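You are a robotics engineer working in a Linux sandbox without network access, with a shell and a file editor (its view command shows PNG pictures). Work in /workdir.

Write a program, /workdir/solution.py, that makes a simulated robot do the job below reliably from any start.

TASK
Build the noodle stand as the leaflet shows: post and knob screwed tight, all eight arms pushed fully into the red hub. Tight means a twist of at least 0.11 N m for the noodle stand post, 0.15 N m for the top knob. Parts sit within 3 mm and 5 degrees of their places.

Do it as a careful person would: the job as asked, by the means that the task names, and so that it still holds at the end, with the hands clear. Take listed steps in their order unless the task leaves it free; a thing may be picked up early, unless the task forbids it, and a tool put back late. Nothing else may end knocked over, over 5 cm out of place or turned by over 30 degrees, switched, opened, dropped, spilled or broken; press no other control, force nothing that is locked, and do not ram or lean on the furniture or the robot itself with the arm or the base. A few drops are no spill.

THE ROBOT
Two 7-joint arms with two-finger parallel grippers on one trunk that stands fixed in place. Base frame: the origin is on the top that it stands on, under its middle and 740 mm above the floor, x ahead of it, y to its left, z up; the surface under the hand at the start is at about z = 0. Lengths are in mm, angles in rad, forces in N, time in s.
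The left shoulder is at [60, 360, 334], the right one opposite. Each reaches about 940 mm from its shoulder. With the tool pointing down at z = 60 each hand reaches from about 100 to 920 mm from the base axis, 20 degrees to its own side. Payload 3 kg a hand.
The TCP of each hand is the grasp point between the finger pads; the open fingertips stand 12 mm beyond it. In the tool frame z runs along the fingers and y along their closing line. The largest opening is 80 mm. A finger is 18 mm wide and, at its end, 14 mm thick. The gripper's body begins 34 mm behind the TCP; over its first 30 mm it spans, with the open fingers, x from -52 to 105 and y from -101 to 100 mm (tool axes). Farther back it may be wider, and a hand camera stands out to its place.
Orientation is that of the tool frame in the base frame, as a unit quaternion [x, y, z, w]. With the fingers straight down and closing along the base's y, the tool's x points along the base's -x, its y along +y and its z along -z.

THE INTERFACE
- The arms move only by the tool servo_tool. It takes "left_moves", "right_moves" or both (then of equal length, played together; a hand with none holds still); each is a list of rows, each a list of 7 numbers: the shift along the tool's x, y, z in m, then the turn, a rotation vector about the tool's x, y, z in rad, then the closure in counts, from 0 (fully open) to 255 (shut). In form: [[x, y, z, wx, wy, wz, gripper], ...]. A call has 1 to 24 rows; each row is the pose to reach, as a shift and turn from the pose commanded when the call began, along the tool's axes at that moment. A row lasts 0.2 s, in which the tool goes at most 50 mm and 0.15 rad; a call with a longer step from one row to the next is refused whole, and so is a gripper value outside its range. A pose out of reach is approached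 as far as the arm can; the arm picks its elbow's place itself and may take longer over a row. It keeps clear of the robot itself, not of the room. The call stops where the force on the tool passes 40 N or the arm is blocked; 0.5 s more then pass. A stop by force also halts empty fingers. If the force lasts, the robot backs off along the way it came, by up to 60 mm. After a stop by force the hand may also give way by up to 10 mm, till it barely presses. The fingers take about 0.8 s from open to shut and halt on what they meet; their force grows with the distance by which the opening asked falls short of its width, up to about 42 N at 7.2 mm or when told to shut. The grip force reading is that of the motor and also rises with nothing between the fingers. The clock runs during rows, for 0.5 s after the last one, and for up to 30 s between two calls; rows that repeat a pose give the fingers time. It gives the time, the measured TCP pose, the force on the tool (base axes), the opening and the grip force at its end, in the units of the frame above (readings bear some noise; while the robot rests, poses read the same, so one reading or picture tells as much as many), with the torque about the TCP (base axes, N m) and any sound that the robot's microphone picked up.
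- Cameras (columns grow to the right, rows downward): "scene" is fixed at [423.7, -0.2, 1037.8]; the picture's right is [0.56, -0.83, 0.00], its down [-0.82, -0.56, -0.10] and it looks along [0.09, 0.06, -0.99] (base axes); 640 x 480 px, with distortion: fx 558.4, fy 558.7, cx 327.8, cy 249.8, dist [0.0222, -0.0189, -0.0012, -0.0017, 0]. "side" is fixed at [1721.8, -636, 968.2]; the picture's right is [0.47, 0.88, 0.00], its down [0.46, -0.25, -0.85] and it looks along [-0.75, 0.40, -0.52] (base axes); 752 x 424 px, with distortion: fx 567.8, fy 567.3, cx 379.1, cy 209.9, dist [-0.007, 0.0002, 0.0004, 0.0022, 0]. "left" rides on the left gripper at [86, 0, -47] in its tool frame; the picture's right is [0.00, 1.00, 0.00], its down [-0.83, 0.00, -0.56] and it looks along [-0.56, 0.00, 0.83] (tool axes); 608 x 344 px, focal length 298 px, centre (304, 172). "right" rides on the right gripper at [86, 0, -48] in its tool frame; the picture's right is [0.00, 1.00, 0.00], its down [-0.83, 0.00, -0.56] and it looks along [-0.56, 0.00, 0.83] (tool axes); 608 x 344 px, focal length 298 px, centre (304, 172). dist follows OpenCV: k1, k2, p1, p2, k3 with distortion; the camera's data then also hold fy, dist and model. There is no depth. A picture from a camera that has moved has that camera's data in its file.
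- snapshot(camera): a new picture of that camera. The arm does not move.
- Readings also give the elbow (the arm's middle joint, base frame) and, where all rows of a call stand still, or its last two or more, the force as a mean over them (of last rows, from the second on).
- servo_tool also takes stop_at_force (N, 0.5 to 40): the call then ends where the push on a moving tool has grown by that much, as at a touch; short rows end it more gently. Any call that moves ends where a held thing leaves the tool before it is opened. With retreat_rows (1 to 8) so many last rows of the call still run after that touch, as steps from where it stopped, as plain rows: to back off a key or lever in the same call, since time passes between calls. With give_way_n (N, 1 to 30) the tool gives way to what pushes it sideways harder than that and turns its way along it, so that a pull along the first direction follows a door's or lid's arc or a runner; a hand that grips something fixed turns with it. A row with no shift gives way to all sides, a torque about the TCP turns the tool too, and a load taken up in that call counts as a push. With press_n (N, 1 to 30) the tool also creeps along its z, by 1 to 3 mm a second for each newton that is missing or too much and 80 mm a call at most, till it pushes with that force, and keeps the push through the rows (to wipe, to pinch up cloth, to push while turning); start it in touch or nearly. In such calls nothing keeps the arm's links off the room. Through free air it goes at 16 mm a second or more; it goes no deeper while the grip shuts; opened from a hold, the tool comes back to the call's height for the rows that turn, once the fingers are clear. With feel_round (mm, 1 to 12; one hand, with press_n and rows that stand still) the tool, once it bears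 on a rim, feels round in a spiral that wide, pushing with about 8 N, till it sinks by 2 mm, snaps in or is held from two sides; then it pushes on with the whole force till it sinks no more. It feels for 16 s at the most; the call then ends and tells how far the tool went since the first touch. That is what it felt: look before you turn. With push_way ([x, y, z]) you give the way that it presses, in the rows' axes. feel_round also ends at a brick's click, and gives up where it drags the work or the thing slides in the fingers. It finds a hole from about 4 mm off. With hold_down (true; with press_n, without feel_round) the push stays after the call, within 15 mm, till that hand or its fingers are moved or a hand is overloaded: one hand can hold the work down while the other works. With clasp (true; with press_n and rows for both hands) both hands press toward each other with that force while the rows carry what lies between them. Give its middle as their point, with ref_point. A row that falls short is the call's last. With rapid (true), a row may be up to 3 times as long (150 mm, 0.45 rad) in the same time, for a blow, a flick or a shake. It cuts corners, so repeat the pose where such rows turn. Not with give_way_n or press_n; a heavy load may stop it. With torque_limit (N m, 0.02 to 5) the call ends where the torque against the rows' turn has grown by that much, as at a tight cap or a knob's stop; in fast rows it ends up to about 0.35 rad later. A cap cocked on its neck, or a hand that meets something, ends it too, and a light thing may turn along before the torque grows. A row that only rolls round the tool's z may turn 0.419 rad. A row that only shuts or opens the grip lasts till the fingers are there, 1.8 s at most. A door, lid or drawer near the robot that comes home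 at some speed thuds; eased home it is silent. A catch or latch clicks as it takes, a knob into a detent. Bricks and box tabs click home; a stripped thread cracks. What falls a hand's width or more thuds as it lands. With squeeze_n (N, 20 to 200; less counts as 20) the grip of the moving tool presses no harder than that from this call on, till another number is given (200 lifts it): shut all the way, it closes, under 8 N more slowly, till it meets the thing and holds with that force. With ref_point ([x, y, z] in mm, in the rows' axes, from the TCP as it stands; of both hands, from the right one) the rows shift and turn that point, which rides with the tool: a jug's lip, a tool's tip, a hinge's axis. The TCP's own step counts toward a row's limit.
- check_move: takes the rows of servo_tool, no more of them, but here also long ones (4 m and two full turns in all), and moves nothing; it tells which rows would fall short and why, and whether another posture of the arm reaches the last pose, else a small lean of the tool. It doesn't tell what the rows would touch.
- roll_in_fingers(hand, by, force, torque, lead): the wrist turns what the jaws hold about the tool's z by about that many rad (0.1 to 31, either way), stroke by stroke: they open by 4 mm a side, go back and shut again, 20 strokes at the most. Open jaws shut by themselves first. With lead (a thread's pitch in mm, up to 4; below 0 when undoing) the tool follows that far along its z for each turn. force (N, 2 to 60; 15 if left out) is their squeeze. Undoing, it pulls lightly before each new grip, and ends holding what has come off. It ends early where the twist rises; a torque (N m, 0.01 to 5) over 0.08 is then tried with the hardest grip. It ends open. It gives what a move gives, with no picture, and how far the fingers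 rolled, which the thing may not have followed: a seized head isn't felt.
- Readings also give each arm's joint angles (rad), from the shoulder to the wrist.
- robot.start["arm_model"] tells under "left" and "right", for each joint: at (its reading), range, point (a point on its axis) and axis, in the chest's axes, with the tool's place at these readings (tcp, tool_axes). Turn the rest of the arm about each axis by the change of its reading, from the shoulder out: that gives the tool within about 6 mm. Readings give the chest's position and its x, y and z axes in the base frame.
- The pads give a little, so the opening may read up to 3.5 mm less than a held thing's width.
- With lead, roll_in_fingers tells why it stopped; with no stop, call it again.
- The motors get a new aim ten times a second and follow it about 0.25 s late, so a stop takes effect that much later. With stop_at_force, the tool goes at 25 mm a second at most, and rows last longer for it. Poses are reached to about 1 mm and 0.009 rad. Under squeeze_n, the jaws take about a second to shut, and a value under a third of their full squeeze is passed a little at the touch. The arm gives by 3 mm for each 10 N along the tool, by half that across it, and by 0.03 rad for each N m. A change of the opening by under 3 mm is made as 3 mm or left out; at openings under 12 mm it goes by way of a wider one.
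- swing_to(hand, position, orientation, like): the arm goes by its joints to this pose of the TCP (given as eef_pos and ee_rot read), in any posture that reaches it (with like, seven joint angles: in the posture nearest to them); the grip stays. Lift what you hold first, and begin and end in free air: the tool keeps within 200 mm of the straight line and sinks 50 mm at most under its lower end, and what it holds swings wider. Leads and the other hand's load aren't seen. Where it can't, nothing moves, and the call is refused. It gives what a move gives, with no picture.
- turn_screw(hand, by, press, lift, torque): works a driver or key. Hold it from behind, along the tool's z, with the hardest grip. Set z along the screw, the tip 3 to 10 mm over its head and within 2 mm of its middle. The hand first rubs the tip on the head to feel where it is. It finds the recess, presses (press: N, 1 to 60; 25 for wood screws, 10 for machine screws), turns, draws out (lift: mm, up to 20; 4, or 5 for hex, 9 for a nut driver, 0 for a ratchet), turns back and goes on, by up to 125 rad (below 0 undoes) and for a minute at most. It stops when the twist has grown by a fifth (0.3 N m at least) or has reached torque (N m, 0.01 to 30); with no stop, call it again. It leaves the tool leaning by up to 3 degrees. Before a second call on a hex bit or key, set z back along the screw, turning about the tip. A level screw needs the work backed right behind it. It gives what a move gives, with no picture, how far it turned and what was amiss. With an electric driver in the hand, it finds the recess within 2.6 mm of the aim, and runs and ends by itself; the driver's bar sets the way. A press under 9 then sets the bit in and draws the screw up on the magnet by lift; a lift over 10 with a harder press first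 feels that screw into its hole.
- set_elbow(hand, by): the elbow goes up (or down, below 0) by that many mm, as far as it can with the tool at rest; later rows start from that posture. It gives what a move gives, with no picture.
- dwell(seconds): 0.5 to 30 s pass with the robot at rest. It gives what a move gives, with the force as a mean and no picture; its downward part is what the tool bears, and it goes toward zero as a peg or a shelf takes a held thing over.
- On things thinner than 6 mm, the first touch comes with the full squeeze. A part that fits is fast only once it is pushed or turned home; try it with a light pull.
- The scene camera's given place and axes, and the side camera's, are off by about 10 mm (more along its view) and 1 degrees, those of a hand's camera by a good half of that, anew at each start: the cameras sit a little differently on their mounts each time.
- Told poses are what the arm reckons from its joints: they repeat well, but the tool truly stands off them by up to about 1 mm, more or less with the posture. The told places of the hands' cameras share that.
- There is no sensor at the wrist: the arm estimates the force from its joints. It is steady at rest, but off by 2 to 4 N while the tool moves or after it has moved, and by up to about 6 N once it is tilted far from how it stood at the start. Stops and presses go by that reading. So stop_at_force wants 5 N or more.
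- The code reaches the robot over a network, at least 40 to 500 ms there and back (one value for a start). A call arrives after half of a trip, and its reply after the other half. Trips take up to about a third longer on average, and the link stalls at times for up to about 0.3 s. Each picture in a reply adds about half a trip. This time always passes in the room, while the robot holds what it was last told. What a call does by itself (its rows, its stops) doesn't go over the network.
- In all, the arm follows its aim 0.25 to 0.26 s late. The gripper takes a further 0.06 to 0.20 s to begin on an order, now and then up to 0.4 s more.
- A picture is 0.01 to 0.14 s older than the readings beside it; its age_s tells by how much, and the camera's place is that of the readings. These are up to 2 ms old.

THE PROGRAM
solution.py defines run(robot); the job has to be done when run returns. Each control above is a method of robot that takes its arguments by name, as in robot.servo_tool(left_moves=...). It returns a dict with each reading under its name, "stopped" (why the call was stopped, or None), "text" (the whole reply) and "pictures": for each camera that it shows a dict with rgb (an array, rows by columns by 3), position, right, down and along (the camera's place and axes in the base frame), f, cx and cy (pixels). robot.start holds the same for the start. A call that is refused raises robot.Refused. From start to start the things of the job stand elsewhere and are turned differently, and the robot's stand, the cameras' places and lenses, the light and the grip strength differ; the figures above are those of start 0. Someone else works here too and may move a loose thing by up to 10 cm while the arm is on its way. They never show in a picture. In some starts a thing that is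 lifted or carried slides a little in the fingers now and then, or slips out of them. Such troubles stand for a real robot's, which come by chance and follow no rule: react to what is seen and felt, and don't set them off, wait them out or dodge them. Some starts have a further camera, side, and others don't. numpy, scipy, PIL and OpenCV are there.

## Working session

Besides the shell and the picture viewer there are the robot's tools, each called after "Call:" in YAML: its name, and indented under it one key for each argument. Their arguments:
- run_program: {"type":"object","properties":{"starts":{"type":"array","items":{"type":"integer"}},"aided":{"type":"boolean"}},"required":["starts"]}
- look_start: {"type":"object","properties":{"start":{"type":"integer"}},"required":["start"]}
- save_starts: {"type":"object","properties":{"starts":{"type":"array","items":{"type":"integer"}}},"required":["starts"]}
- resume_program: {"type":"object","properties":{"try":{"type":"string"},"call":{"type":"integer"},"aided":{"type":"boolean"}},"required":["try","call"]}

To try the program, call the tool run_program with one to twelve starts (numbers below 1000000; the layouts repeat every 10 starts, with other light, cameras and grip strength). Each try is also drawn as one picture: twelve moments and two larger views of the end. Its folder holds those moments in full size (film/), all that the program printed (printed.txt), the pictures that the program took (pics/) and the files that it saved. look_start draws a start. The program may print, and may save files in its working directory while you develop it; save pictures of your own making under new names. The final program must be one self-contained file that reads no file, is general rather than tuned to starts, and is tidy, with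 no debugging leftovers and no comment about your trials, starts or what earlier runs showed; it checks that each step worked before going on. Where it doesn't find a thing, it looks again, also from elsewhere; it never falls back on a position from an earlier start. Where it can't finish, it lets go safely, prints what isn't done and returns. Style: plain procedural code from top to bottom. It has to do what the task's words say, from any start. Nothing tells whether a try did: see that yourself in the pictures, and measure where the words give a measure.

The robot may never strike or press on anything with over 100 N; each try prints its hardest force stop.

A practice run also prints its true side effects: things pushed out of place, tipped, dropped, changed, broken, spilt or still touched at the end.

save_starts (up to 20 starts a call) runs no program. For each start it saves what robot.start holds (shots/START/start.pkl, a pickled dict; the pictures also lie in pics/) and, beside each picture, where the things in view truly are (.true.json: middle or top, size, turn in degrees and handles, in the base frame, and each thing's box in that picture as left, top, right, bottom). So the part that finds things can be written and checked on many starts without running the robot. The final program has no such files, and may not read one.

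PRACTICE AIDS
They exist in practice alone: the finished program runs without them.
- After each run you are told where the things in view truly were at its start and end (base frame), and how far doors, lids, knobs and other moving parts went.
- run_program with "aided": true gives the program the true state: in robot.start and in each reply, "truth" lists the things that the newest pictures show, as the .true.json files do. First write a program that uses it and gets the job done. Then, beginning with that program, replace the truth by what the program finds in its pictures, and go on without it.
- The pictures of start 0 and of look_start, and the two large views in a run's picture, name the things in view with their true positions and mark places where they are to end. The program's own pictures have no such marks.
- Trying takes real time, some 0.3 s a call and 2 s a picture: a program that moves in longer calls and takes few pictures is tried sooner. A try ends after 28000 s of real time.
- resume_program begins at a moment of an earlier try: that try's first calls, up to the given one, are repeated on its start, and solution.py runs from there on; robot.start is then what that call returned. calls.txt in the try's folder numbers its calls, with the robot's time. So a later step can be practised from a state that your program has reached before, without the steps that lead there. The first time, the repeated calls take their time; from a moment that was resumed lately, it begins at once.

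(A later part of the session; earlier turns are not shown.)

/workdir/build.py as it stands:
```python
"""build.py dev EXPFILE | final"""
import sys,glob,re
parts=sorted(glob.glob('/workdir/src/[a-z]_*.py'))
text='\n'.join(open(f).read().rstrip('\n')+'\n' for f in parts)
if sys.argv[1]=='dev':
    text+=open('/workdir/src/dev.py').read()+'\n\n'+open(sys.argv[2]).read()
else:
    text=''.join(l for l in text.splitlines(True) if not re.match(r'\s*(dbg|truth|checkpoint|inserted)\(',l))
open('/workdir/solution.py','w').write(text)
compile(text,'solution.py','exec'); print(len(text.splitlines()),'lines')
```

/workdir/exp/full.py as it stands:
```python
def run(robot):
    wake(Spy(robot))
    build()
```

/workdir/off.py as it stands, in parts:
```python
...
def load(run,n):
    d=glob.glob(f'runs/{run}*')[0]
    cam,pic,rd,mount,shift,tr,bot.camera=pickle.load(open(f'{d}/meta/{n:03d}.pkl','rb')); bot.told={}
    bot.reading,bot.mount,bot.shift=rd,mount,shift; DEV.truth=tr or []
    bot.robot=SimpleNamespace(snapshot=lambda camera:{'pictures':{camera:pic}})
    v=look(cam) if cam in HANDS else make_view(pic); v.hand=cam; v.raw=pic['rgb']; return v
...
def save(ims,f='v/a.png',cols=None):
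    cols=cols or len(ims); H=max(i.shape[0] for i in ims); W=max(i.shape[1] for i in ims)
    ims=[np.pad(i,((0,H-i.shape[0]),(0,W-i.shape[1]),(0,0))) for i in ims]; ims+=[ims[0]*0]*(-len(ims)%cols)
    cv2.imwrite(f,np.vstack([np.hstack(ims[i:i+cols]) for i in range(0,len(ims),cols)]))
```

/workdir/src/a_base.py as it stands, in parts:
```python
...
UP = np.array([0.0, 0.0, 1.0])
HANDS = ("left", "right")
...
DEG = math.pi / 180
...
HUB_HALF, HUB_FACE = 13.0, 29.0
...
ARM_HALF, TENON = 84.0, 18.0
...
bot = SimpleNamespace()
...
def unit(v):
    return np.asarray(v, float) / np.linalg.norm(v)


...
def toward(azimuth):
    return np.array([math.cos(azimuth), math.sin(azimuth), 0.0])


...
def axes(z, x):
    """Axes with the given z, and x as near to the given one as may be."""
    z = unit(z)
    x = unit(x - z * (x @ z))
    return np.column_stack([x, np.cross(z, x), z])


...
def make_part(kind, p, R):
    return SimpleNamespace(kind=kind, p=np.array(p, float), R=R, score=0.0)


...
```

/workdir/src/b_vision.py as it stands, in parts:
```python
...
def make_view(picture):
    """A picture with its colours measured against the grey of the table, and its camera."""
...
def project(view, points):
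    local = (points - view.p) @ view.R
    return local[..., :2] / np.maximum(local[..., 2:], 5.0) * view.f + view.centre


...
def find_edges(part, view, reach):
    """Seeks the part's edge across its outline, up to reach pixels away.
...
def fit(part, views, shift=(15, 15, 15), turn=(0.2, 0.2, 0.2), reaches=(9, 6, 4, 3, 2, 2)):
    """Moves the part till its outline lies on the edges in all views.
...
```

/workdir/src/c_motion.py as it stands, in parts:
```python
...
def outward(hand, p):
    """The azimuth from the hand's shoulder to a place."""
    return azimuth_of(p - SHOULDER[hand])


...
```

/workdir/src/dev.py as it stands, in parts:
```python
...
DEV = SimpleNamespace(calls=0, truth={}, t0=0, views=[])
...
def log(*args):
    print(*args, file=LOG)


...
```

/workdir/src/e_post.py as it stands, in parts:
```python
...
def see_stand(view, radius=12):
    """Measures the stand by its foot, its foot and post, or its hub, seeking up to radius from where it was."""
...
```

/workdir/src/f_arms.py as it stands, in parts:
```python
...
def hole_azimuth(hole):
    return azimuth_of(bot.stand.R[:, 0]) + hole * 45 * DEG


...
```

```bash
cd /workdir; grep -E "SETBACK|CHECKPOINT|mounted|pushed|entered|front|refused" runs/032_start3/log.txt | cut -c1-150 | head -70; grep ARMS runs/032_start3/log.txt | tail -1
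```

```text
@338 front [ 25.75 -30.    -0.27]
@340 entered 19.250
@341 pushed 9.880 5.498
@346 mounted 1 0.771 -0.162
@348 CHECKPOINT 6
@399 front [ 25.65 -30.93  -0.69]
@401 entered 19.224
@402 pushed 9.527 6.996
@407 mounted 3 0.784 -0.073
@409 CHECKPOINT 7
@460 front [ 25.28 -30.32  -0.35]
@462 entered 18.821
@463 pushed 9.587 7.760
@468 mounted 5 0.790 -0.109
@470 CHECKPOINT 8
@520 front [34.18 19.67 -0.53]
@522 entered 18.962
@523 pushed 10.227 5.493
@528 mounted 0 0.807 -0.669
@530 CHECKPOINT 9
@581 front [34.81 20.81  0.08]
@583 entered 18.448
@584 pushed 9.992 7.201
@589 mounted 2 0.801 -0.565
@591 CHECKPOINT 10
@642 front [35.37 20.27 -0.02]
@644 entered 18.367
@645 pushed 9.984 7.178
@650 mounted 4 0.806 -0.547
@652 CHECKPOINT 11
@703 front [34.39 19.94 -0.58]
@705 entered 18.987
@706 pushed 9.771 5.871
@711 mounted 6 0.810 -0.465
@713 CHECKPOINT 12
@718 CHECKPOINT 13
      ARMS hub [ 478. -131.  199.] -60.0 0 | az-15.2 r95.3 z196 t92; az-105.2 r95.3 z196 t92; az164.2 r95.6 z196 t92; az74.8 r95.3 z196 t92; az30.3 r95.0 z196 t92; az-60.2 r94.5 z196 t92; az-150.0 r95.9 z196 t92; az120.0 r95.9 z196 t92
```

```bash
cd /workdir && python3 -c "
import cv2
im=cv2.imread('runs/032_start3/film.png'); cv2.imwrite('v/a.png',im[600:])"; grep -E "^@[0-9]+ held" runs/032_start3/log.txt | sed 's/.*->//' | cut -c1-120 | head -12; python3 - <<'EOF'
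import re
pres=[];ab=[]
for l in open('/workdir/runs/032_start3/log.txt'):
    m=re.search(r'hole (\d) \[([\d.]+), ([\d.]+)\] (\S+)',l)
    if m:
        a,b,g=map(float,m.groups()[1:]); (pres if (a+b)/2>.45 else ab).append((round((a+b)/2,2),a,b,g))
print(sorted(pres)[:6], sorted(ab)[-6:]); g=[p[3] for p in pres]; print(min(g),max(g),sum(g)/len(g))
EOF
```

```text
 <arm [-36.7, -0.6, -1.0] z[-1.0, 0.005, -0.006] s0.87> TRUE [-36.3  -0.8  -0.3] t90
 <arm [-37.1, 0.5, 0.9] z[-0.998, 0.004, 0.056] s0.76> TRUE [-36.5   1.9   2.4] t87
 <arm [-37.0, 0.3, 1.2] z[-0.999, 0.006, 0.053] s0.72> TRUE [-36.6   1.8   1.8] t90
 <arm [-36.0, -0.7, -0.5] z[-1.0, 0.006, -0.004] s0.85> TRUE [-35.8  -0.8  -0. ] t90
 <arm [-36.7, 0.7, 1.3] z[-0.996, 0.004, 0.084] s0.88> TRUE [-35.4   1.5   3.4] t86
 <arm [-36.7, 0.5, 1.5] z[-0.997, 0.005, 0.081] s0.87> TRUE [-35.8   1.9   3.7] t90
 <arm [-36.6, -0.7, -1.1] z[-1.0, 0.004, 0.009] s0.85> TRUE [-35.8  -0.2  -1.3] t90
 <arm [-37.1, 0.4, -3.0] z[-1.0, 0.003, 0.004] s0.92> TRUE [-36.1   2.   -1.7] t90
 <arm [-37.0, 0.4, -3.0] z[-1.0, 0.003, 0.004] s0.92> TRUE [-36.4   2.4  -1.1] t90
 <arm [-35.6, 0.1, -1.4] z[-1.0, 0.002, -0.003] s0.84> TRUE [-37.    0.6  -0.7] t90
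 <arm [-36.1, -1.0, -1.0] z[-1.0, 0.001, -0.004] s0.87> TRUE [-36.6  -0.    0. ] t90
 <arm [-36.0, -0.6, -1.2] z[-1.0, -0.003, -0.001] s0.81> TRUE [-36.5   0.5  -1.4] t90
[(0.61, 0.55, 0.68, 0.73), (0.64, 0.54, 0.74, 1.216), (0.64, 0.55, 0.72, 0.816), (0.64, 0.55, 0.73, 1.092), (0.64, 0.57, 0.7, 1.266), (0.64, 0.68, 0.6, 0.912)] [(0.07, 0.03, 0.11, 3.313), (0.07, 0.03, 0.11, 4.3), (0.07, 0.03, 0.12, 3.382), (0.07, 0.06, 0.07, -5.444), (0.12, 0.15, 0.09, 0.716), (0.22, 0.09, 0.35, -0.734)]
-0.2 3.949 0.8311875
```

View /workdir/v/a.png

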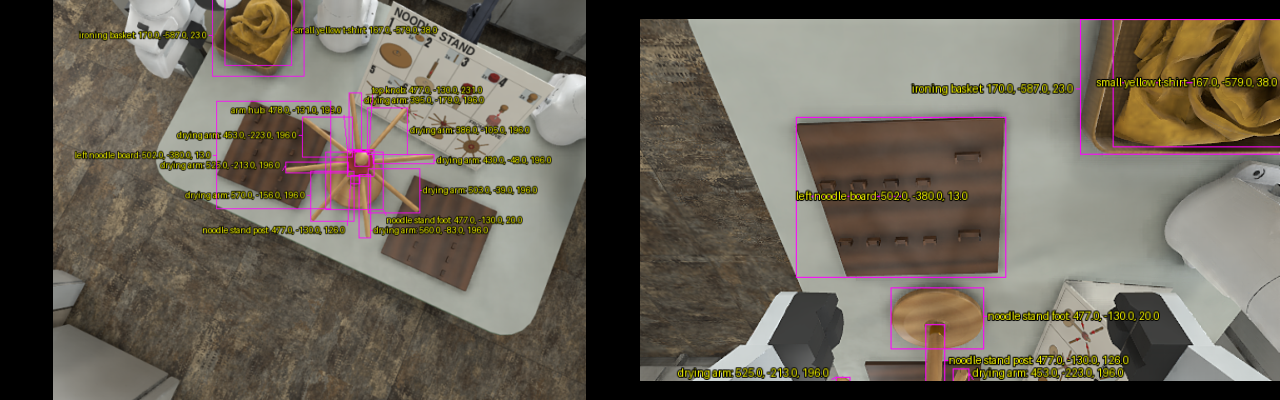

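```bash
cd /workdir && python3 build.py dev exp/full.py; cat > sm.sh <<'EOF'
#!/bin/bash
# sm.sh RUN : one-line summaries
for d in /workdir/runs/$1*; do echo "== $(basename $d) last: $(grep CHECKPOINT $d/log.txt | tail -1)  pecks $(grep -c ' peck ' $d/log.txt) entries $(grep -c ' entered ' $d/log.txt) pushes $(grep -c ' pushed ' $d/log.txt) butts $(grep -c ' butt' $d/log.txt)"
grep -E "SETBACK|refused" $d/log.txt | cut -c1-${2:-170} | head -8
grep ARMS $d/log.txt | tail -1 | sed -e 's/az[-0-9.]* //g' -e 's/ *ARMS//'; done
EOF
chmod +x sm.sh
```

```text
1473 lines
```

Call:
run_program:
  starts: [0,4,8]
  aided: true

```text
start 0: the program ran to its end; ended at 1094 s after 820 calls; force stops 0; side effects: none; picture: runs/033_start0/film.png
truly, at the start (base frame, mm): noodle stand foot middle [434.0, -7.0, 20.0], turned 112.0 degrees; arm hub middle [242.0, 79.0, 22.0], turned 135.0 degrees; drying arm middle [695.0, -112.0, 23.0], turned 48.0 degrees; drying arm middle [666.0, -143.0, 23.0], turned 48.0 degrees; drying arm middle [638.0, -174.0, 23.0], turned 48.0 degrees; drying arm middle [610.0, -205.0, 23.0], turned 48.0 degrees; drying arm middle [332.0, 263.0, 23.0], turned -135.0 degrees; drying arm middle [302.0, 233.0, 23.0], turned -135.0 degrees; drying arm middle [273.0, 204.0, 23.0], turned -135.0 degrees; drying arm middle [243.0, 174.0, 23.0], turned -135.0 degrees; noodle stand post middle [575.0, -256.0, 30.0], turned 48.0 degrees; top knob middle [166.0, 183.0, 28.0], turned -173.0 degrees; left noodle board middle [626.0, -193.0, 13.0], turned 138.0 degrees; right noodle board middle [254.0, 191.0, 11.0], turned 135.0 degrees; small yellow t-shirt middle [528.0, -574.0, 38.0], its own corners (two of the hem, then the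 upper outer ends) [[519.0, -566.0, 27.0], [523.0, -589.0, 5.0], [585.0, -548.0, 5.0], [499.0, -661.0, 7.0]], the middle of its top edge [566.0, -622.0, 5.0], 18% lying open
truly, at the end (base frame, mm): noodle stand foot middle [436.0, -3.0, 20.0], turned 161.0 degrees; arm hub middle [436.0, -3.0, 199.0], turned -82.0 degrees; drying arm middle [341.0, -15.0, 196.0], turned -93.0 degrees; drying arm middle [448.0, -98.0, 196.0], turned -3.0 degrees; drying arm middle [530.0, 10.0, 196.0], turned 87.0 degrees; drying arm middle [424.0, 91.0, 196.0], turned 177.0 degrees; drying arm middle [337.0, 270.0, 23.0], turned -134.0 degrees; drying arm middle [308.0, 239.0, 23.0], turned -134.0 degrees; drying arm middle [279.0, 210.0, 23.0], turned -134.0 degrees; drying arm middle [250.0, 179.0, 23.0], turned -134.0 degrees; noodle stand post middle [436.0, -3.0, 126.0], turned -85.0 degrees; top knob middle [436.0, -3.0, 231.0], turned -40.0 degrees; small yellow t-shirt middle [528.0, -574.0, 38.0], its own corners (two of the hem, then the upper outer ends) [[519.0, -566.0, 27.0], [523.0, -589.0, 5.0], [585.0, -548.0, 5.0], [499.0, -661.0, 7.0]], the middle of its top edge [566.0, -622.0, 5.0], 18% lying open; ironing basket middle [536.0, -577.0, 23.0], turned -135.0 degrees
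setback: the left hand does not hold the arm
setback: the left hand does not hold the arm
setback: the left hand does not hold the arm
setback: the left hand does not hold the arm
setback: the right hand was stopped: stopped in row 1 (right hand): the arm was blocked (forearm on something outside); the commanded pose is now the measured one
setback: the left hand does not hold the arm
setback: the left hand does not hold the arm
setback: the left hand does not hold the arm
setback: the left hand does not hold the arm
setback: the left hand does not hold the arm
setback: the left hand does not hold the arm
setback: the left hand does not hold the arm
setback: the left hand does not hold the arm
not done: arm 5, arm 6, arm 7, arm 8, check of the arms

start 4: the program ran to its end; ended at 1380 s after 874 calls; force stops 0; side effects: none; picture: runs/033_start4/film.png
truly, at the start (base frame, mm): noodle stand foot middle [488.0, -119.0, 20.0], turned -86.0 degrees; arm hub middle [397.0, 48.0, 22.0], turned -140.0 degrees; drying arm middle [618.0, -361.0, 23.0], turned 5.0 degrees; drying arm middle [576.0, -364.0, 23.0], turned 5.0 degrees; drying arm middle [534.0, -367.0, 23.0], turned 5.0 degrees; drying arm middle [492.0, -371.0, 23.0], turned 5.0 degrees; drying arm middle [621.0, 151.0, 23.0], turned 180.0 degrees; drying arm middle [579.0, 151.0, 23.0], turned 180.0 degrees; drying arm middle [537.0, 151.0, 23.0], turned 180.0 degrees; drying arm middle [495.0, 151.0, 23.0], turned 180.0 degrees; noodle stand post middle [432.0, -385.0, 30.0], turned 5.0 degrees; top knob middle [321.0, 201.0, 19.0], turned 171.0 degrees; right noodle board middle [515.0, 155.0, 11.0], turned 90.0 degrees; left noodle board middle [512.0, -373.0, 13.0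], turned 95.0 degrees
truly, at the end (base frame, mm): noodle stand foot middle [488.0, -122.0, 20.0], turned -24.0 degrees; arm hub middle [488.0, -121.0, 199.0], turned 23.0 degrees; drying arm middle [526.0, -209.0, 196.0], turned 12.0 degrees; drying arm middle [400.0, -159.0, 196.0], turned -78.0 degrees; drying arm middle [451.0, -33.0, 196.0], turned -168.0 degrees; drying arm middle [576.0, -84.0, 196.0], turned 102.0 degrees; drying arm middle [577.0, -156.0, 196.0], turned 79.0 degrees; drying arm middle [453.0, -210.0, 196.0], turned -11.0 degrees; drying arm middle [400.0, -86.0, 196.0], turned -101.0 degrees; drying arm middle [523.0, -33.0, 196.0], turned 169.0 degrees; noodle stand post middle [488.0, -122.0, 126.0], turned -79.0 degrees; top knob middle [488.0, -122.0, 231.0], turned 146.0 degrees; left noodle board middle [512.0, -373.0, 13.0], turned 95.0 degrees; small yellow t-shirt middle [167.0, -579.0, 38.0], its own corners (two of the hem, then the upper outer ends) [[167.0, -568.0, 27.0], [153.0, -586.0, 5.0], [226.0, -602.0, 5.0], [85.0, -620.0, 7.0]], the middle of its top edge [160.0, -641.0, 5.0], 18% lying open; ironing basket middle [170.0, -587.0, 23.0], turned -180.0 degrees
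setback: the arm is not seen in the right hand
setback: the stand's arms are not as they were
setback: the stand's arms are not as they were
setback: the stand's arms are not as they were
setback: the stand's arms are not as they were

start 8: the program crashed; ended at 792 s after 557 calls; force stops 0; side effects: nt arm5 is still touched; picture: runs/033_start8/film.png
truly, at the start (base frame, mm): noodle stand foot middle [572.0, -128.0, 20.0], turned 1.0 degrees; arm hub middle [430.0, -10.0, 22.0], turned -52.0 degrees; drying arm middle [625.0, -430.0, 23.0], turned -2.0 degrees; drying arm middle [583.0, -428.0, 23.0], turned -2.0 degrees; drying arm middle [541.0, -427.0, 23.0], turned -2.0 degrees; drying arm middle [499.0, -425.0, 23.0], turned -2.0 degrees; drying arm middle [621.0, 101.0, 23.0], turned 180.0 degrees; drying arm middle [579.0, 101.0, 23.0], turned 180.0 degrees; drying arm middle [537.0, 101.0, 23.0], turned 180.0 degrees; drying arm middle [495.0, 101.0, 23.0], turned 180.0 degrees; noodle stand post middle [438.0, -432.0, 30.0], turned -2.0 degrees; top knob middle [674.0, 152.0, 19.0], turned -26.0 degrees; right noodle board middle [515.0, 105.0, 11.0], turned 90.0 degrees; left noodle board middle [519.0, -430.0, 13.0], turned 88.0 degrees
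truly, at the end (base frame, mm): noodle stand foot middle [575.0, -133.0, 20.0], turned -23.0 degrees; arm hub middle [576.0, -134.0, 199.0], turned 24.0 degrees; drying arm middle [487.0, -99.0, 196.0], turned -122.0 degrees; drying arm middle [664.0, -169.0, 196.0], turned 58.0 degrees; drying arm middle [610.0, -45.0, 196.0], turned 148.0 degrees; drying arm middle [541.0, -223.0, 196.0], turned -32.0 degrees; drying arm middle [621.0, 101.0, 23.0], turned -180.0 degrees; drying arm middle [717.0, -56.0, 240.0], turned 112.0 degrees; drying arm middle [537.0, 101.0, 23.0], turned -180.0 degrees; drying arm middle [495.0, 101.0, 23.0], turned -180.0 degrees; noodle stand post middle [575.0, -133.0, 126.0], turned -157.0 degrees; top knob middle [575.0, -133.0, 231.0], turned 163.0 degrees; right noodle board middle [515.0, 105.0, 11.0], turned 90.0 degrees; left noodle board middle [519.0, -430.0, 13.0], turned 88.0 degrees; noodle stand leaflet middle [183.0, -57.0, 133.0], turned 89.0 degrees
setback: the left hand does not reach [775. -88. 198.]
setback: the left hand does not reach [752. -44. 320.]
setback: the left hand does not reach [749. -41. 320.]
setback: the left hand does not reach [744. -39. 320.]
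setback: the left hand does not reach [775. -89. 198.]
not done: arm 5, arm 6, arm 7, arm 8, check of the arms
Traceback (most recent call last):
  File "solution.py", line 1473, in run
    build()
    ~~~~~^^
  File "solution.py", line 1361, in build
    clear_hands()
    ~~~~~~~~~~~^^
  File "solution.py", line 1320, in clear_hands
    park(hand)
    ~~~~^^^^^^
  File "solution.py", line 496, in park
    go_over(hand, place, pointing_down(SIDE[hand] * 90 * DEG))
    ~~~~~~~^^^^^^^^^^^^^^^^^^^^^^^^^^^^^^^^^^^^^^^^^^^^^^^^^^^
  File "solution.py", line 487, in go_over
    rise(hand, z)
    ~~~~^^^^^^^^^
  File "solution.py", line 482, in rise
    move(hand, flat(p) + z * UP, within=25)
    ~~~~^^^^^^^^^^^^^^^^^^^^^^^^^^^^^^^^^^^
  File "solution.py", line 457, in move
    raise Setback(f"the {hand} hand does not reach {np.round(p)}")
<run_path>.Setback: the left hand does not reach [753. -42. 320.]
```

```bash
cd /workdir; ./sm.sh 033 330
```

```text
== 033_start0 last: @680 CHECKPOINT 8  pecks 3 entries 5 pushes 4 butts 0
@236 SETBACK mount_arm the left hand does not hold the arm
@262 SETBACK mount_arm the left hand does not hold the arm
@288 SETBACK mount_arm the left hand does not hold the arm
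@314 SETBACK mount_arm the left hand does not hold the arm
@458 SETBACK mount_arm the right hand was stopped: stopped in row 1 (right hand): the arm was blocked (forearm on something outside); the commanded pose is now the measured one
@558 SETBACK mount_arm the left hand does not hold the arm
@584 SETBACK mount_arm the left hand does not hold the arm
@610 SETBACK mount_arm the left hand does not hold the arm
 hub [436.  -3. 199.] -82.0 0 | r95.8 z196 t92; r95.8 z196 t92; r94.9 z196 t92; r94.8 z196 t92
== 033_start4 last: @871 CHECKPOINT 13  pecks 4 entries 9 pushes 8 butts 0
@288 SETBACK mount_arm the arm is not seen in the right hand
@775 SETBACK finish_arms the stand's arms are not as they were
@791 SETBACK finish_arms the stand's arms are not as they were
@807 SETBACK finish_arms the stand's arms are not as they were
@859 SETBACK finish_arms the stand's arms are not as they were
 hub [ 488. -121.  199.] 23.0 0 | r95.9 z196 t92; r95.9 z196 t92; r95.5 z196 t92; r95.5 z196 t92; r95.6 z196 t92; r95.6 z196 t92; r94.7 z196 t92; r94.7 z196 t92
== 033_start8 last: @463 CHECKPOINT 8  pecks 3 entries 4 pushes 4 butts 0
@511 SETBACK mount_arm the left hand does not reach [775. -88. 198.]
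@516 SETBACK mount_arm the left hand does not reach [752. -44. 320.]
@521 SETBACK mount_arm the left hand does not reach [749. -41. 320.]
@526 SETBACK mount_arm the left hand does not reach [744. -39. 320.]
@552 SETBACK mount_arm the left hand does not reach [775. -89. 198.]
 hub [ 576. -134.  199.] 24.0 0 | r95.6 z196 t92; r94.7 z196 t92; r95.3 z196 t92; r95.6 z196 t92; r673.0 z320 t89
```

```bash
cd /workdir && awk '/CHECKPOINT 4/,/^@236 SETBACK/' runs/033_start0/log.txt | grep -v " snap " | cut -c1-230; echo; grep -E "^   45[3-8] " runs/033_start0/log.txt | cut -c1-200;  grep -E "^@4[3-5]. (seek|take|held)" runs/033_start0/log.txt | cut -c1-200
```

```text
@220 CHECKPOINT 4
   221 359.4 l0 [332.0, 127.3, 319.8] F[0.3, -0.6, 1.5] T[-0.03, 0.01, 0.07] w42.0 q-0.04,-2.925 swing_to | 
   222 360.2 l1 [332.0, 127.8, 279.2] F[0.7, -1.8, 1.4] T[-0.04, 0.1, 0.15] w42.0 q-0.047,-2.929  | 
   224 362.7 l9 [331.7, 234.4, 277.9] F[0.1, -1.8, 0.1] T[-0.01, -0.29, 0.08] w42.0 q0.04,-2.182  | 
@225 seek [239.5  180.59  24.  ] [<arm [243.0, 174.8, 22.3] z[0.703, -0.711, -0.01] s0.97>, <arm [272.6, 205.0, 22.3] z[0.706, -0.708, -0.005] s0.97>, <arm [302.6, 234.8, 22.6] z[0.706, -0.708, -0.005] s0.97>, <arm [332.4, 264.6, 
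   226 364.2 l1 [331.9, 233.6, 319.9] F[0.0, -0.2, -0.9] T[-0.18, -0.11, -0.06] w28.1 q0.038,-2.18  | 
   227 367.9 l0 [275.0, 142.7, 319.4] F[1.4, -1.3, 0.5] T[0.2, 0.24, 0.13] w28.1 q0.017,-0.012 swing_to | 
   228 369.3 l4 [273.8, 143.1, 142.8] F[1.4, -2.0, 1.2] T[0.05, 0.16, 0.14] w28.1 q0.04,-0.017  | 
   229 370.1 l1 [274.0, 142.7, 142.1] F[0.5, -0.8, 0.3] T[-0.05, 0.08, 0.17] w28.1 q0.04,-0.017  | 
@230 take 120 <arm [242.6, 174.1, 20.9] z[0.705, -0.709, -0.002] s0.82>
   231 371.2 l2 [273.7, 142.5, 67.1] F[1.5, -0.9, 0.0] T[0.04, 0.18, 0.12] w28.1 q0.052,0.012  | 
@232 take 45 <arm [242.9, 173.8, 21.9] z[0.706, -0.708, 0.006] s0.84>
   233 372.1 l1 [274.1, 141.9, 46.3] F[1.4, -0.8, 1.5] T[-0.06, 0.14, 0.22] w28.1 q0.044,0.023  | 
   234 373.6 l1 [274.8, 142.5, 22.2] F[0.5, -1.6, 1.0] T[-0.08, -0.03, 0.2] w28.1 q0.016,0.035 {'stop_at_force': 7} | 
   235 374.4 l1 [274.7, 142.6, 22.2] F[1.0, -2.1, 0.8] T[0.0, 0.02, 0.19] w28.1 q0.016,0.035  | 
   236 375.4 l1 [275.3, 141.7, 22.2] F[-0.2, -1.6, 3.5] T[-0.18, 0.2, 0.15] w18.7 q0.012,0.037  | 
@236 SETBACK mount_arm the left hand does not hold the arm

   453 snap right
   454 642.4 r2 [692.2, -169.9, 67.1] F[0.7, -0.4, 2.8] T[-0.04, -0.11, 0.09] w27.8 q0.047,-2.091  | 
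   455 snap right
   456 643.3 r1 [692.4, -170.3, 47.7] F[-1.1, -0.7, 3.1] T[0.04, -0.25, -0.13] w27.8 q0.042,-2.082  | 
   457 644.8 r1 [698.6, -173.4, 31.6] F[-1.1, -0.2, 4.8] T[0.02, -0.21, 0.01] w27.8 q0.04,-2.079 {'stop_at_force': 7} | the right forearm leant on something, up to 34 N / hardest press of base, trunk 
   458 645.7 r1 [700.0, -173.2, 32.8] F[-0.2, 0.2, 2.4] T[-0.08, -0.22, -0.16] w27.8 q0.04,-2.073  | the right forearm leant on something, up to 46 N / hardest press of base, trunk or arm so far: 46 N
@430 held <arm [-35.7, -0.6, -0.9] z[-1.0, 0.006, 0.002] s0.88> -> <arm [-35.9, 0.9, -1.2] z[-1.0, 0.003, -0.007] s0.89> TRUE [-35.2   0.8  -0.1] t90
@432 held <arm [-35.9, 0.9, -1.2] z[-1.0, 0.003, -0.007] s0.89> -> <arm [-35.9, 1.4, -0.2] z[-1.0, -0.004, -0.02] s0.78> TRUE [-36.3   1.6   0.4] t90
@448 seek [ 670.4  -146.96   24.  ] [<arm [665.2, -143.9, 24.3] z[-0.732, 0.681, -0.005] s0.84>, <arm [694.1, -112.5, 22.9] z[-0.733, 0.681, -0.005] s0.74>]
@453 take 120 <arm [665.8, -143.3, 22.9] z[-0.736, 0.677, 0.005] s0.82>
@455 take 45 <arm [666.1, -143.3, 23.2] z[-0.736, 0.677, 0.0] s0.81>
```

```bash
cd /workdir && grep -E "^   45[78] " runs/033_start0/log.txt | cut -c130-520; awk '/^@44[0-9] mounted/,/^@48. count/' runs/033_start0/log.txt | grep ARMS | cut -c1-200; python3 - <<'EOF'
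import pickle,numpy as np
np.set_printoptions(precision=2,suppress=True,linewidth=160)
s=pickle.load(open('shots/0/start.pkl','rb'))
m=s['arm_model']['right']
for k,v in m.items(): print(k,np.array(v).tolist())
cam,pic,rd,mount,shift,tr,_=pickle.load(open('runs/033_start0/meta/455.pkl','rb'))
print(rd['right_joint angles'],rd['right_elbow'],rd['right_eef_pos'])
EOF
ls runs/033_start0/film | head -20
```

```text
 forearm leant on something, up to 34 N / hardest press of base, trunk or arm so far: 34 N
omething, up to 46 N / hardest press of base, trunk or arm so far: 46 N / stops so far: 1 / stopped in row 1 (right hand): the arm was blocked (forearm on something outside); the commanded pose is now the measured one
      ARMS hub [440.  -6. 199.] 136.0 0 | az-132.9 r95.5 z196 t92; az-44.6 r95.5 z196 t92
      ARMS hub [440.  -5. 199.] 135.0 0 | az-134.2 r96.2 z196 t92; az-45.4 r95.5 z196 t92
      ARMS hub [439.  -5. 199.] 46.0 0 | az136.3 r95.5 z196 t92; az-134.6 r95.5 z196 t92
      ARMS hub [439.  -5. 199.] 46.0 0 | az-44.6 r95.5 z196 t92; az135.8 r96.2 z197 t92; az-135.0 r94.8 z196 t92
      ARMS hub [438.  -4. 199.] 6.0 0 | az-85.2 r95.3 z196 t92; az96.1 r94.5 z196 t92; az-174.6 r95.4 z196 t92
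      ARMS hub [438.  -4. 199.] 6.0 0 | az-85.2 r95.3 z196 t92; az96.1 r94.5 z196 t92; az-174.6 r95.4 z196 t92
      ARMS hub [437.  -4. 199.] -42.0 0 | az-132.9 r95.5 z196 t92; az48.0 r95.6 z196 t92; az137.6 r94.8 z196 t92
      ARMS hub [437.  -3. 199.] -42.0 0 | az-132.4 r94.8 z196 t92; az-42.0 r95.6 z196 t92; az47.6 r94.8 z196 t92; az137.6 r94.8 z197 t92
      ARMS hub [436.  -3. 199.] -82.0 0 | az-172.8 r95.8 z196 t92; az-82.8 r95.8 z196 t92; az7.9 r94.9 z196 t92; az97.3 r94.8 z196 t92
at [0.11467, 0.15621, 0.08308, 1.923, -0.01414, 1.06343, 0.2063]
range [[-2.86234, 2.86234], [-1.72788, 1.72788], [-2.86234, 2.86234], [0.10472, 3.03687], [-2.86234, 2.86234], [-0.57596, 3.12414], [-3.64774, 2.07694]]
point [[60.0, -360.0, 0.0], [60.0, -360.0, 0.0], [108.9, -354.4, 312.2], [188.7, -338.3, 299.4], [556.9, -263.4, 184.7], [556.9, -263.4, 184.7], [643.0, -245.5, 77.7]]
axis [[0.0, 0.0, 1.0], [-0.1144, 0.9934, 0.0], [0.1546, 0.0178, 0.9878], [-0.1955, 0.9806, 0.0129], [0.8557, 0.177, -0.4864], [-0.2022, 0.9793, 0.0006], [-0.0006, 0.0005, -1.0]]
slides [False, False, False, False, False, False, False]
tcp [642.9, -245.5, -22.3]
tool_axes [[-1.0, 0.0027, 0.0006], [0.0027, 1.0, 0.0005], [-0.0006, 0.0005, -1.0]]
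[0.248, 0.705, 0.047, 1.758, -0.033, 0.684, -2.091] [318.1, -291.1, 520.9] [692.2, -169.9, 67.1]
00_0s.png
01_35s.png
02_83s.png
03_125s.png
04_201s.png
05_280s.png
06_434s.png
07_598s.png
08_736s.png
09_862s.png
10_1024s.png
11_1094s.png
```

```bash
cd /workdir && python3 - <<'EOF'
from off import *
ims=[]
for st in (0,):
  s=pickle.load(open(f'shots/{st}/start.pkl','rb'))
  for cam in ('scene','side'):
    pic=s['pictures'][cam]; v=make_view(pic); k=1.5
    im=cv2.resize(np.ascontiguousarray(pic['rgb'][...,::-1]),None,fx=k,fy=k,interpolation=cv2.INTER_CUBIC)
    for h in HANDS:
        m=s['arm_model'][h]; w=np.array(m['point'][5])+[0,0,334]; o=outward(h,w); print(h,m['axis'][5],m['axis'][0])
        for u in (-50,0,50,100):
          for vv in (-100,-50,0,50,100,150):
            q=project(v,w-toward(o)*u+toward(o+90*DEG)*vv)*k
            cv2.circle(im,tuple(int(x) for x in q),3 if (u,vv)!=(0,0) else 5,(0,0,255) if vv>0 else (255,0,0) if vv<0 else (0,200,0),-1)
    ims.append(im[:560,:960] if cam=='scene' else im[:400,150:850])
save(ims)
EOF
```

```text
left [0.1978, 0.9802, 0.0001] [0.0, 0.0, -1.0]
right [-0.2022, 0.9793, 0.0006] [0.0, 0.0, 1.0]
left [0.1978, 0.9802, 0.0001] [0.0, 0.0, -1.0]
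right [-0.2022, 0.9793, 0.0006] [0.0, 0.0, 1.0]
```

View /workdir/v/a.png

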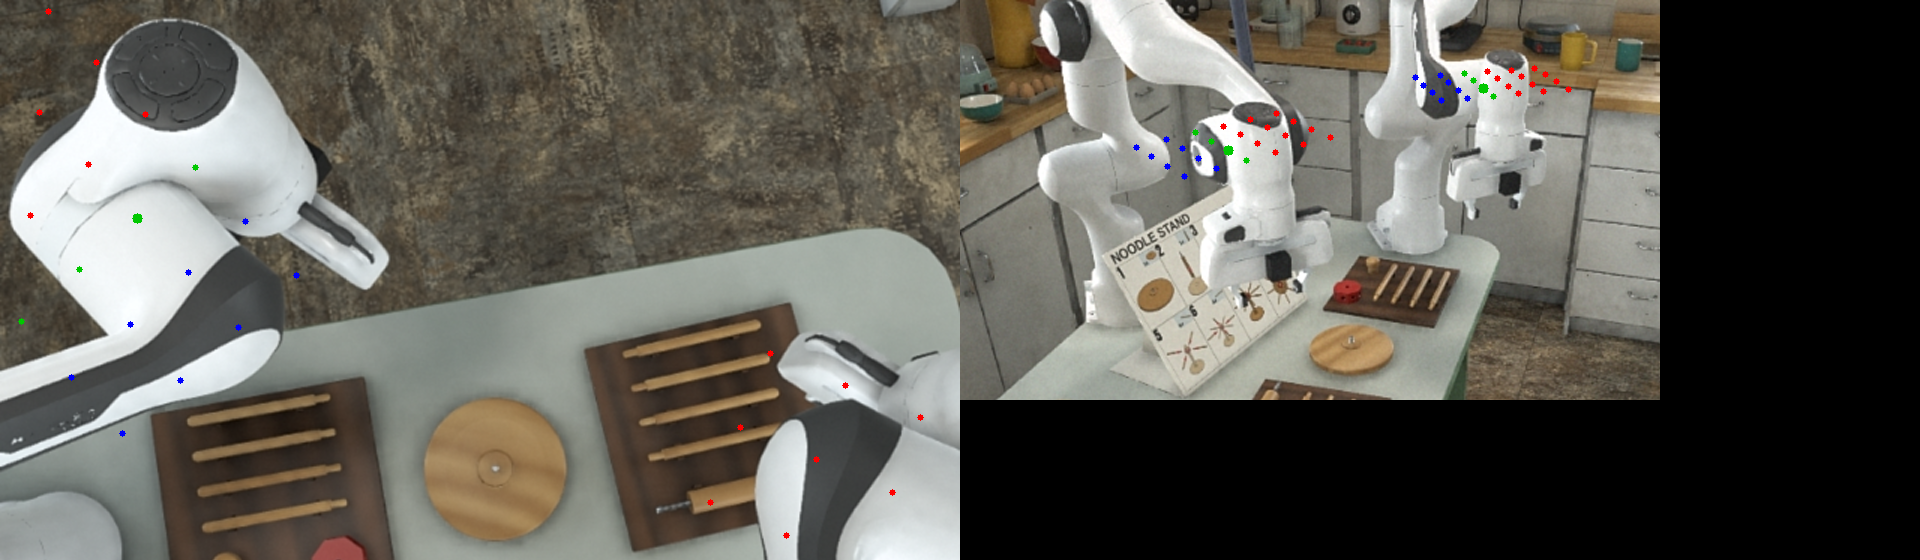

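```bash
cd /workdir && cat > t7.py <<'EOF'
from off import *
import re
def dbg(*a): pass
def gap_of(seated, view, way):
    side = fit(seated,[view],(2,2,.3),(0.003,0.003,0.04))
    side.p -= way*((side.p-seated.p)@way)
    pts,miss,slope,clear,_=find_edges(side,view,6)
    rate=slope@way
    end=((pts-side.p)@side.R[:,2]<-ARM_HALF+1)&(clear>.5)&(rate>0.35*view.f/np.linalg.norm(side.p-view.p))
    return (np.median(miss[end]/rate[end]) if end.sum()>=1 else np.nan), end.sum()
for run in ('032','033_start4'):
    L=open(glob.glob(f'runs/{run}*')[0]+'/log.txt').read().split('\n')
    cs=[i for i,l in enumerate(L) if ' count ' in l][-3:]
    for i in cs:
        ns=[int(l.split()[0]) for l in L[:i] if ' snap ' in l][-2:]
        st=[l for l in L[:i] if ' stand <' in l][-1]
        p=eval(re.search(r'\[.*?\]',st).group()); yaw=float(re.search(r'yaw(\S+)',st).group(1))
        bot.stand=make_part('hub',[p[0],p[1],199],axes(UP,toward(yaw*DEG))); bot.placed={'knob'}
        print(run,ns)
        for n in ns:
            v=load(run,n); see_stand(v); out=[]
            for hole in range(8):
                way = toward(hole_azimuth(hole)); axis = unit(0.04 * UP - way)
                seated = make_part("arm", bot.stand.p + HUB_FACE * way - (ARM_HALF - TENON) * axis, axes(axis, UP))
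                g,c=gap_of(seated,v,way); out.append(f"{g:5.1f}/{c}")
            print('  ',*out)
v=load('033_start4',ns[0]); w=load('033_start4',ns[1])
save([np.ascontiguousarray(v.raw[...,::-1]),np.ascontiguousarray(w.raw[...,::-1])])
EOF
python3 t7.py; grep -E "^@(28[0-8]) held" runs/033_start4/log.txt | cut -c1-220
```

```text
032 [673, 675]
@0 stand <hub [478.5, -125.6, 199.0] yaw-149.5 s0.71>
     nan/0   nan/0   1.1/4   0.5/3  -0.6/2  -0.4/2  -1.0/2   5.7/3
@0 stand <hub [478.0, -125.9, 199.0] yaw-151.3 s0.72>
     1.1/4   1.4/5   nan/0   1.1/5   0.7/4  -0.2/2   nan/0   0.2/2
032 [685, 687]
@0 stand <hub [478.2, -128.7, 199.0] yaw120.0 s0.71>
     0.4/3   4.8/5   nan/0   nan/0   1.0/4  -0.0/3  -8.6/1  -0.3/2
@0 stand <hub [478.1, -129.4, 199.0] yaw119.4 s0.76>
     0.1/1  -1.0/2   0.1/4   0.9/5   nan/0   0.8/4   nan/0   0.1/2
032 [716, 718]
@0 stand <hub [477.8, -130.4, 199.0] yaw118.8 s0.72>
     nan/0   1.7/4   0.8/3   0.4/1  -0.2/1   0.5/3   1.2/4   1.6/5
@0 stand <hub [477.7, -130.3, 199.0] yaw118.9 s0.74>
    -0.1/4  -1.2/2   0.2/1   1.7/1   1.2/3   1.2/5   nan/0   1.3/5
033_start4 [845, 847]
@0 stand <hub [489.0, -120.9, 199.0] yaw177.3 s0.58>
     0.8/4   0.1/2  -0.2/2  -0.3/2   1.1/3   1.6/5   nan/0   nan/0
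@0 stand <hub [489.1, -120.5, 199.0] yaw179.0 s0.70>
    -0.2/2  -0.1/1   0.3/3   1.0/4   1.0/5   nan/0   1.6/4   0.6/4
033_start4 [857, 859]
@0 stand <hub [488.7, -121.0, 199.0] yaw68.6 s0.68>
     1.6/5   nan/0   1.2/4   0.8/3  -0.2/2   0.3/1   0.4/2   1.4/4
@0 stand <hub [488.9, -121.0, 199.0] yaw69.3 s0.68>
     1.5/5   1.2/4  -0.1/3  -0.3/1  -3.2/1   1.0/3   1.0/4   nan/0
033_start4 [869, 871]
@0 stand <hub [488.8, -120.9, 199.0] yaw69.4 s0.73>
     1.3/5   nan/0   1.1/5   0.7/3  -0.3/2   0.0/1   1.2/2   0.8/3
@0 stand <hub [488.7, -121.0, 199.0] yaw70.6 s0.66>
     1.6/5   1.1/4   0.5/3  -0.5/1  -3.3/1   0.6/3   1.0/5   nan/0
@286 held <arm [-39.1, 0.9, 0.1] z[-0.999, -0.004, 0.035] s0.66> -> <arm [-37.7, 1.9, 0.8] z[-0.999, 0.002, 0.051] s0.66> TRUE [-37.8   2.8   3. ] t90
@288 held <arm [-37.7, 1.9, 0.8] z[-0.999, 0.002, 0.051] s0.66> -> <arm [-37.6, 0.9, 3.8] z[-1.0, 0.013, 0.013] s0.40> TRUE [-38.5   1.6   2.9] t90
```

View /workdir/v/a.png

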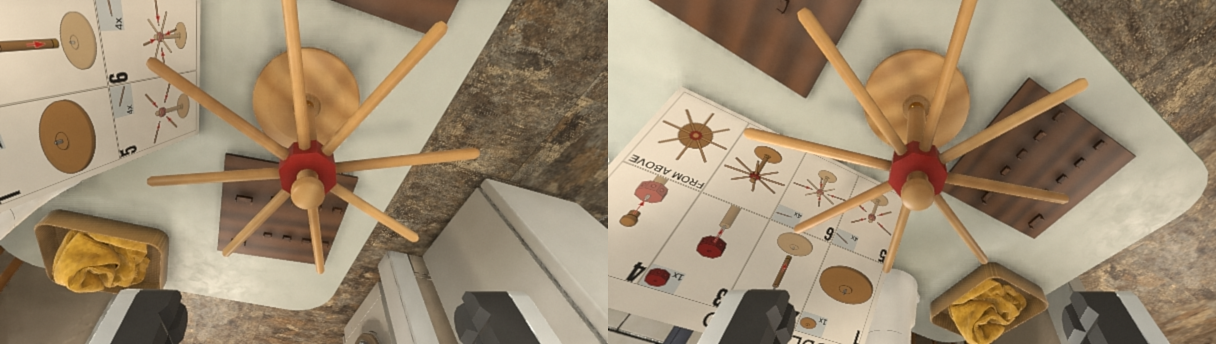

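```bash
cd /workdir && awk '/^@27[0-9] /,/^@288 SETBACK/' runs/033_start4/log.txt | grep -vE " snap |hole|stand <" | cut -c1-200 | tail -22; python3 - <<'EOF'
from off import *
ims=[]
for n in (275,277,279,284,286,288):
    try: v=load('033_start4',n)
    except Exception as e: continue
    ims.append(np.ascontiguousarray(v.raw[:,150:460,::-1])); print(n,v.hand,[ (t['centre'],t['tilt']) for t in DEV.truth if 'drying' in t['name'] and t['centre'][2]>100])
save(ims)
EOF
```

```text
   271 463.8 r1 [496.4, -444.6, 69.7] F[-0.4, -0.7, 0.2] T[-0.05, 0.03, 0.05] w11.0 q-0.127,-1.906  | 
   272 465.5 r5 [496.1, -444.3, 253.4] F[0.7, 0.6, -0.3] T[-0.09, 0.12, 0.05] w11.0 q-0.161,-1.801  | 
   273 467.4 r6 [608.1, -286.4, 253.7] F[-0.5, -0.5, 0.5] T[-0.08, 0.05, 0.06] w11.0 q-0.016,-2.217  | 
   274 468.5 r2 [608.2, -286.8, 199.5] F[0.5, -1.5, 0.4] T[0.12, 0.12, 0.04] w11.0 q-0.012,-2.215  | 
   276 469.9 r2 [660.6, -233.6, 198.3] F[-0.8, 0.3, 1.4] T[-0.13, 0.03, 0.1] w11.0 q-0.026,-2.138  | 
@277 held <arm [-36.9, -0.1, -0.3] z[-1.0, 0.005, -0.024] s0.84> -> <arm [-39.1, 0.6, -0.3] z[-0.999, -0.0, 0.04] s0.66> TRUE [-38.5   1.4   2.8] t86
   278 471.4 r2 [607.6, -232.6, 197.0] F[0.8, -0.1, 0.8] T[-0.01, 0.22, 0.06] w11.0 q0.005,-2.176  | 
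@279 held <arm [-39.1, 0.6, -0.3] z[-0.999, -0.0, 0.04] s0.66> -> <arm [-39.1, 0.9, 0.1] z[-0.999, -0.004, 0.035] s0.66> TRUE [-37.6   2.1   2.9] t90
@279 front [ 29.25 -27.42   0.1 ]
   280 473.4 r1 [603.1, -228.5, 197.7] F[-0.1, -0.1, 0.5] T[0.02, 0.11, 0.06] w11.0 q0.271,-2.117  | 
   281 476.0 r11 [598.1, -223.1, 197.9] F[-0.4, -0.1, -0.1] T[0.0, 0.0, 0.08] w11.0 q0.525,-2.044 {'stop_at_force': 7} | stopped in row 9 (right hand): the force on the tool changed by as much as was 
@281 entered 26.654
   282 476.9 r1 [611.6, -235.8, 196.4] F[-0.4, 1.0, 0.7] T[-0.25, 0.07, 0.1] w11.0 q0.51,-2.063  | 
   283 478.0 r2 [610.7, -287.5, 197.3] F[0.2, -0.5, 1.0] T[0.02, 0.15, 0.05] w11.0 q0.483,-2.168  | 
   285 479.4 r2 [662.5, -232.0, 197.3] F[-0.7, -0.4, 0.0] T[-0.02, -0.03, 0.05] w11.0 q0.475,-2.039  | 
@286 held <arm [-39.1, 0.9, 0.1] z[-0.999, -0.004, 0.035] s0.66> -> <arm [-37.7, 1.9, 0.8] z[-0.999, 0.002, 0.051] s0.66> TRUE [-37.8   2.8   3. ] t90
   287 480.9 r2 [606.0, -230.5, 196.7] F[1.1, 0.0, 0.8] T[-0.08, 0.14, 0.08] w11.0 q0.515,-2.054  | 
@288 held <arm [-37.7, 1.9, 0.8] z[-0.999, 0.002, 0.051] s0.66> -> <arm [-37.6, 0.9, 3.8] z[-1.0, 0.013, 0.013] s0.40> TRUE [-38.5   1.6   2.9] t90
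@288 SETBACK mount_arm the arm is not seen in the right hand
275 left [([580.0, -259.0, 196.0], 86)]
277 left [([633.0, -205.0, 195.0], 86)]
279 left [([580.0, -205.0, 196.0], 90)]
284 left [([583.0, -260.0, 196.0], 90)]
286 left [([634.0, -205.0, 196.0], 90)]
288 left [([578.0, -202.0, 196.0], 90)]
```

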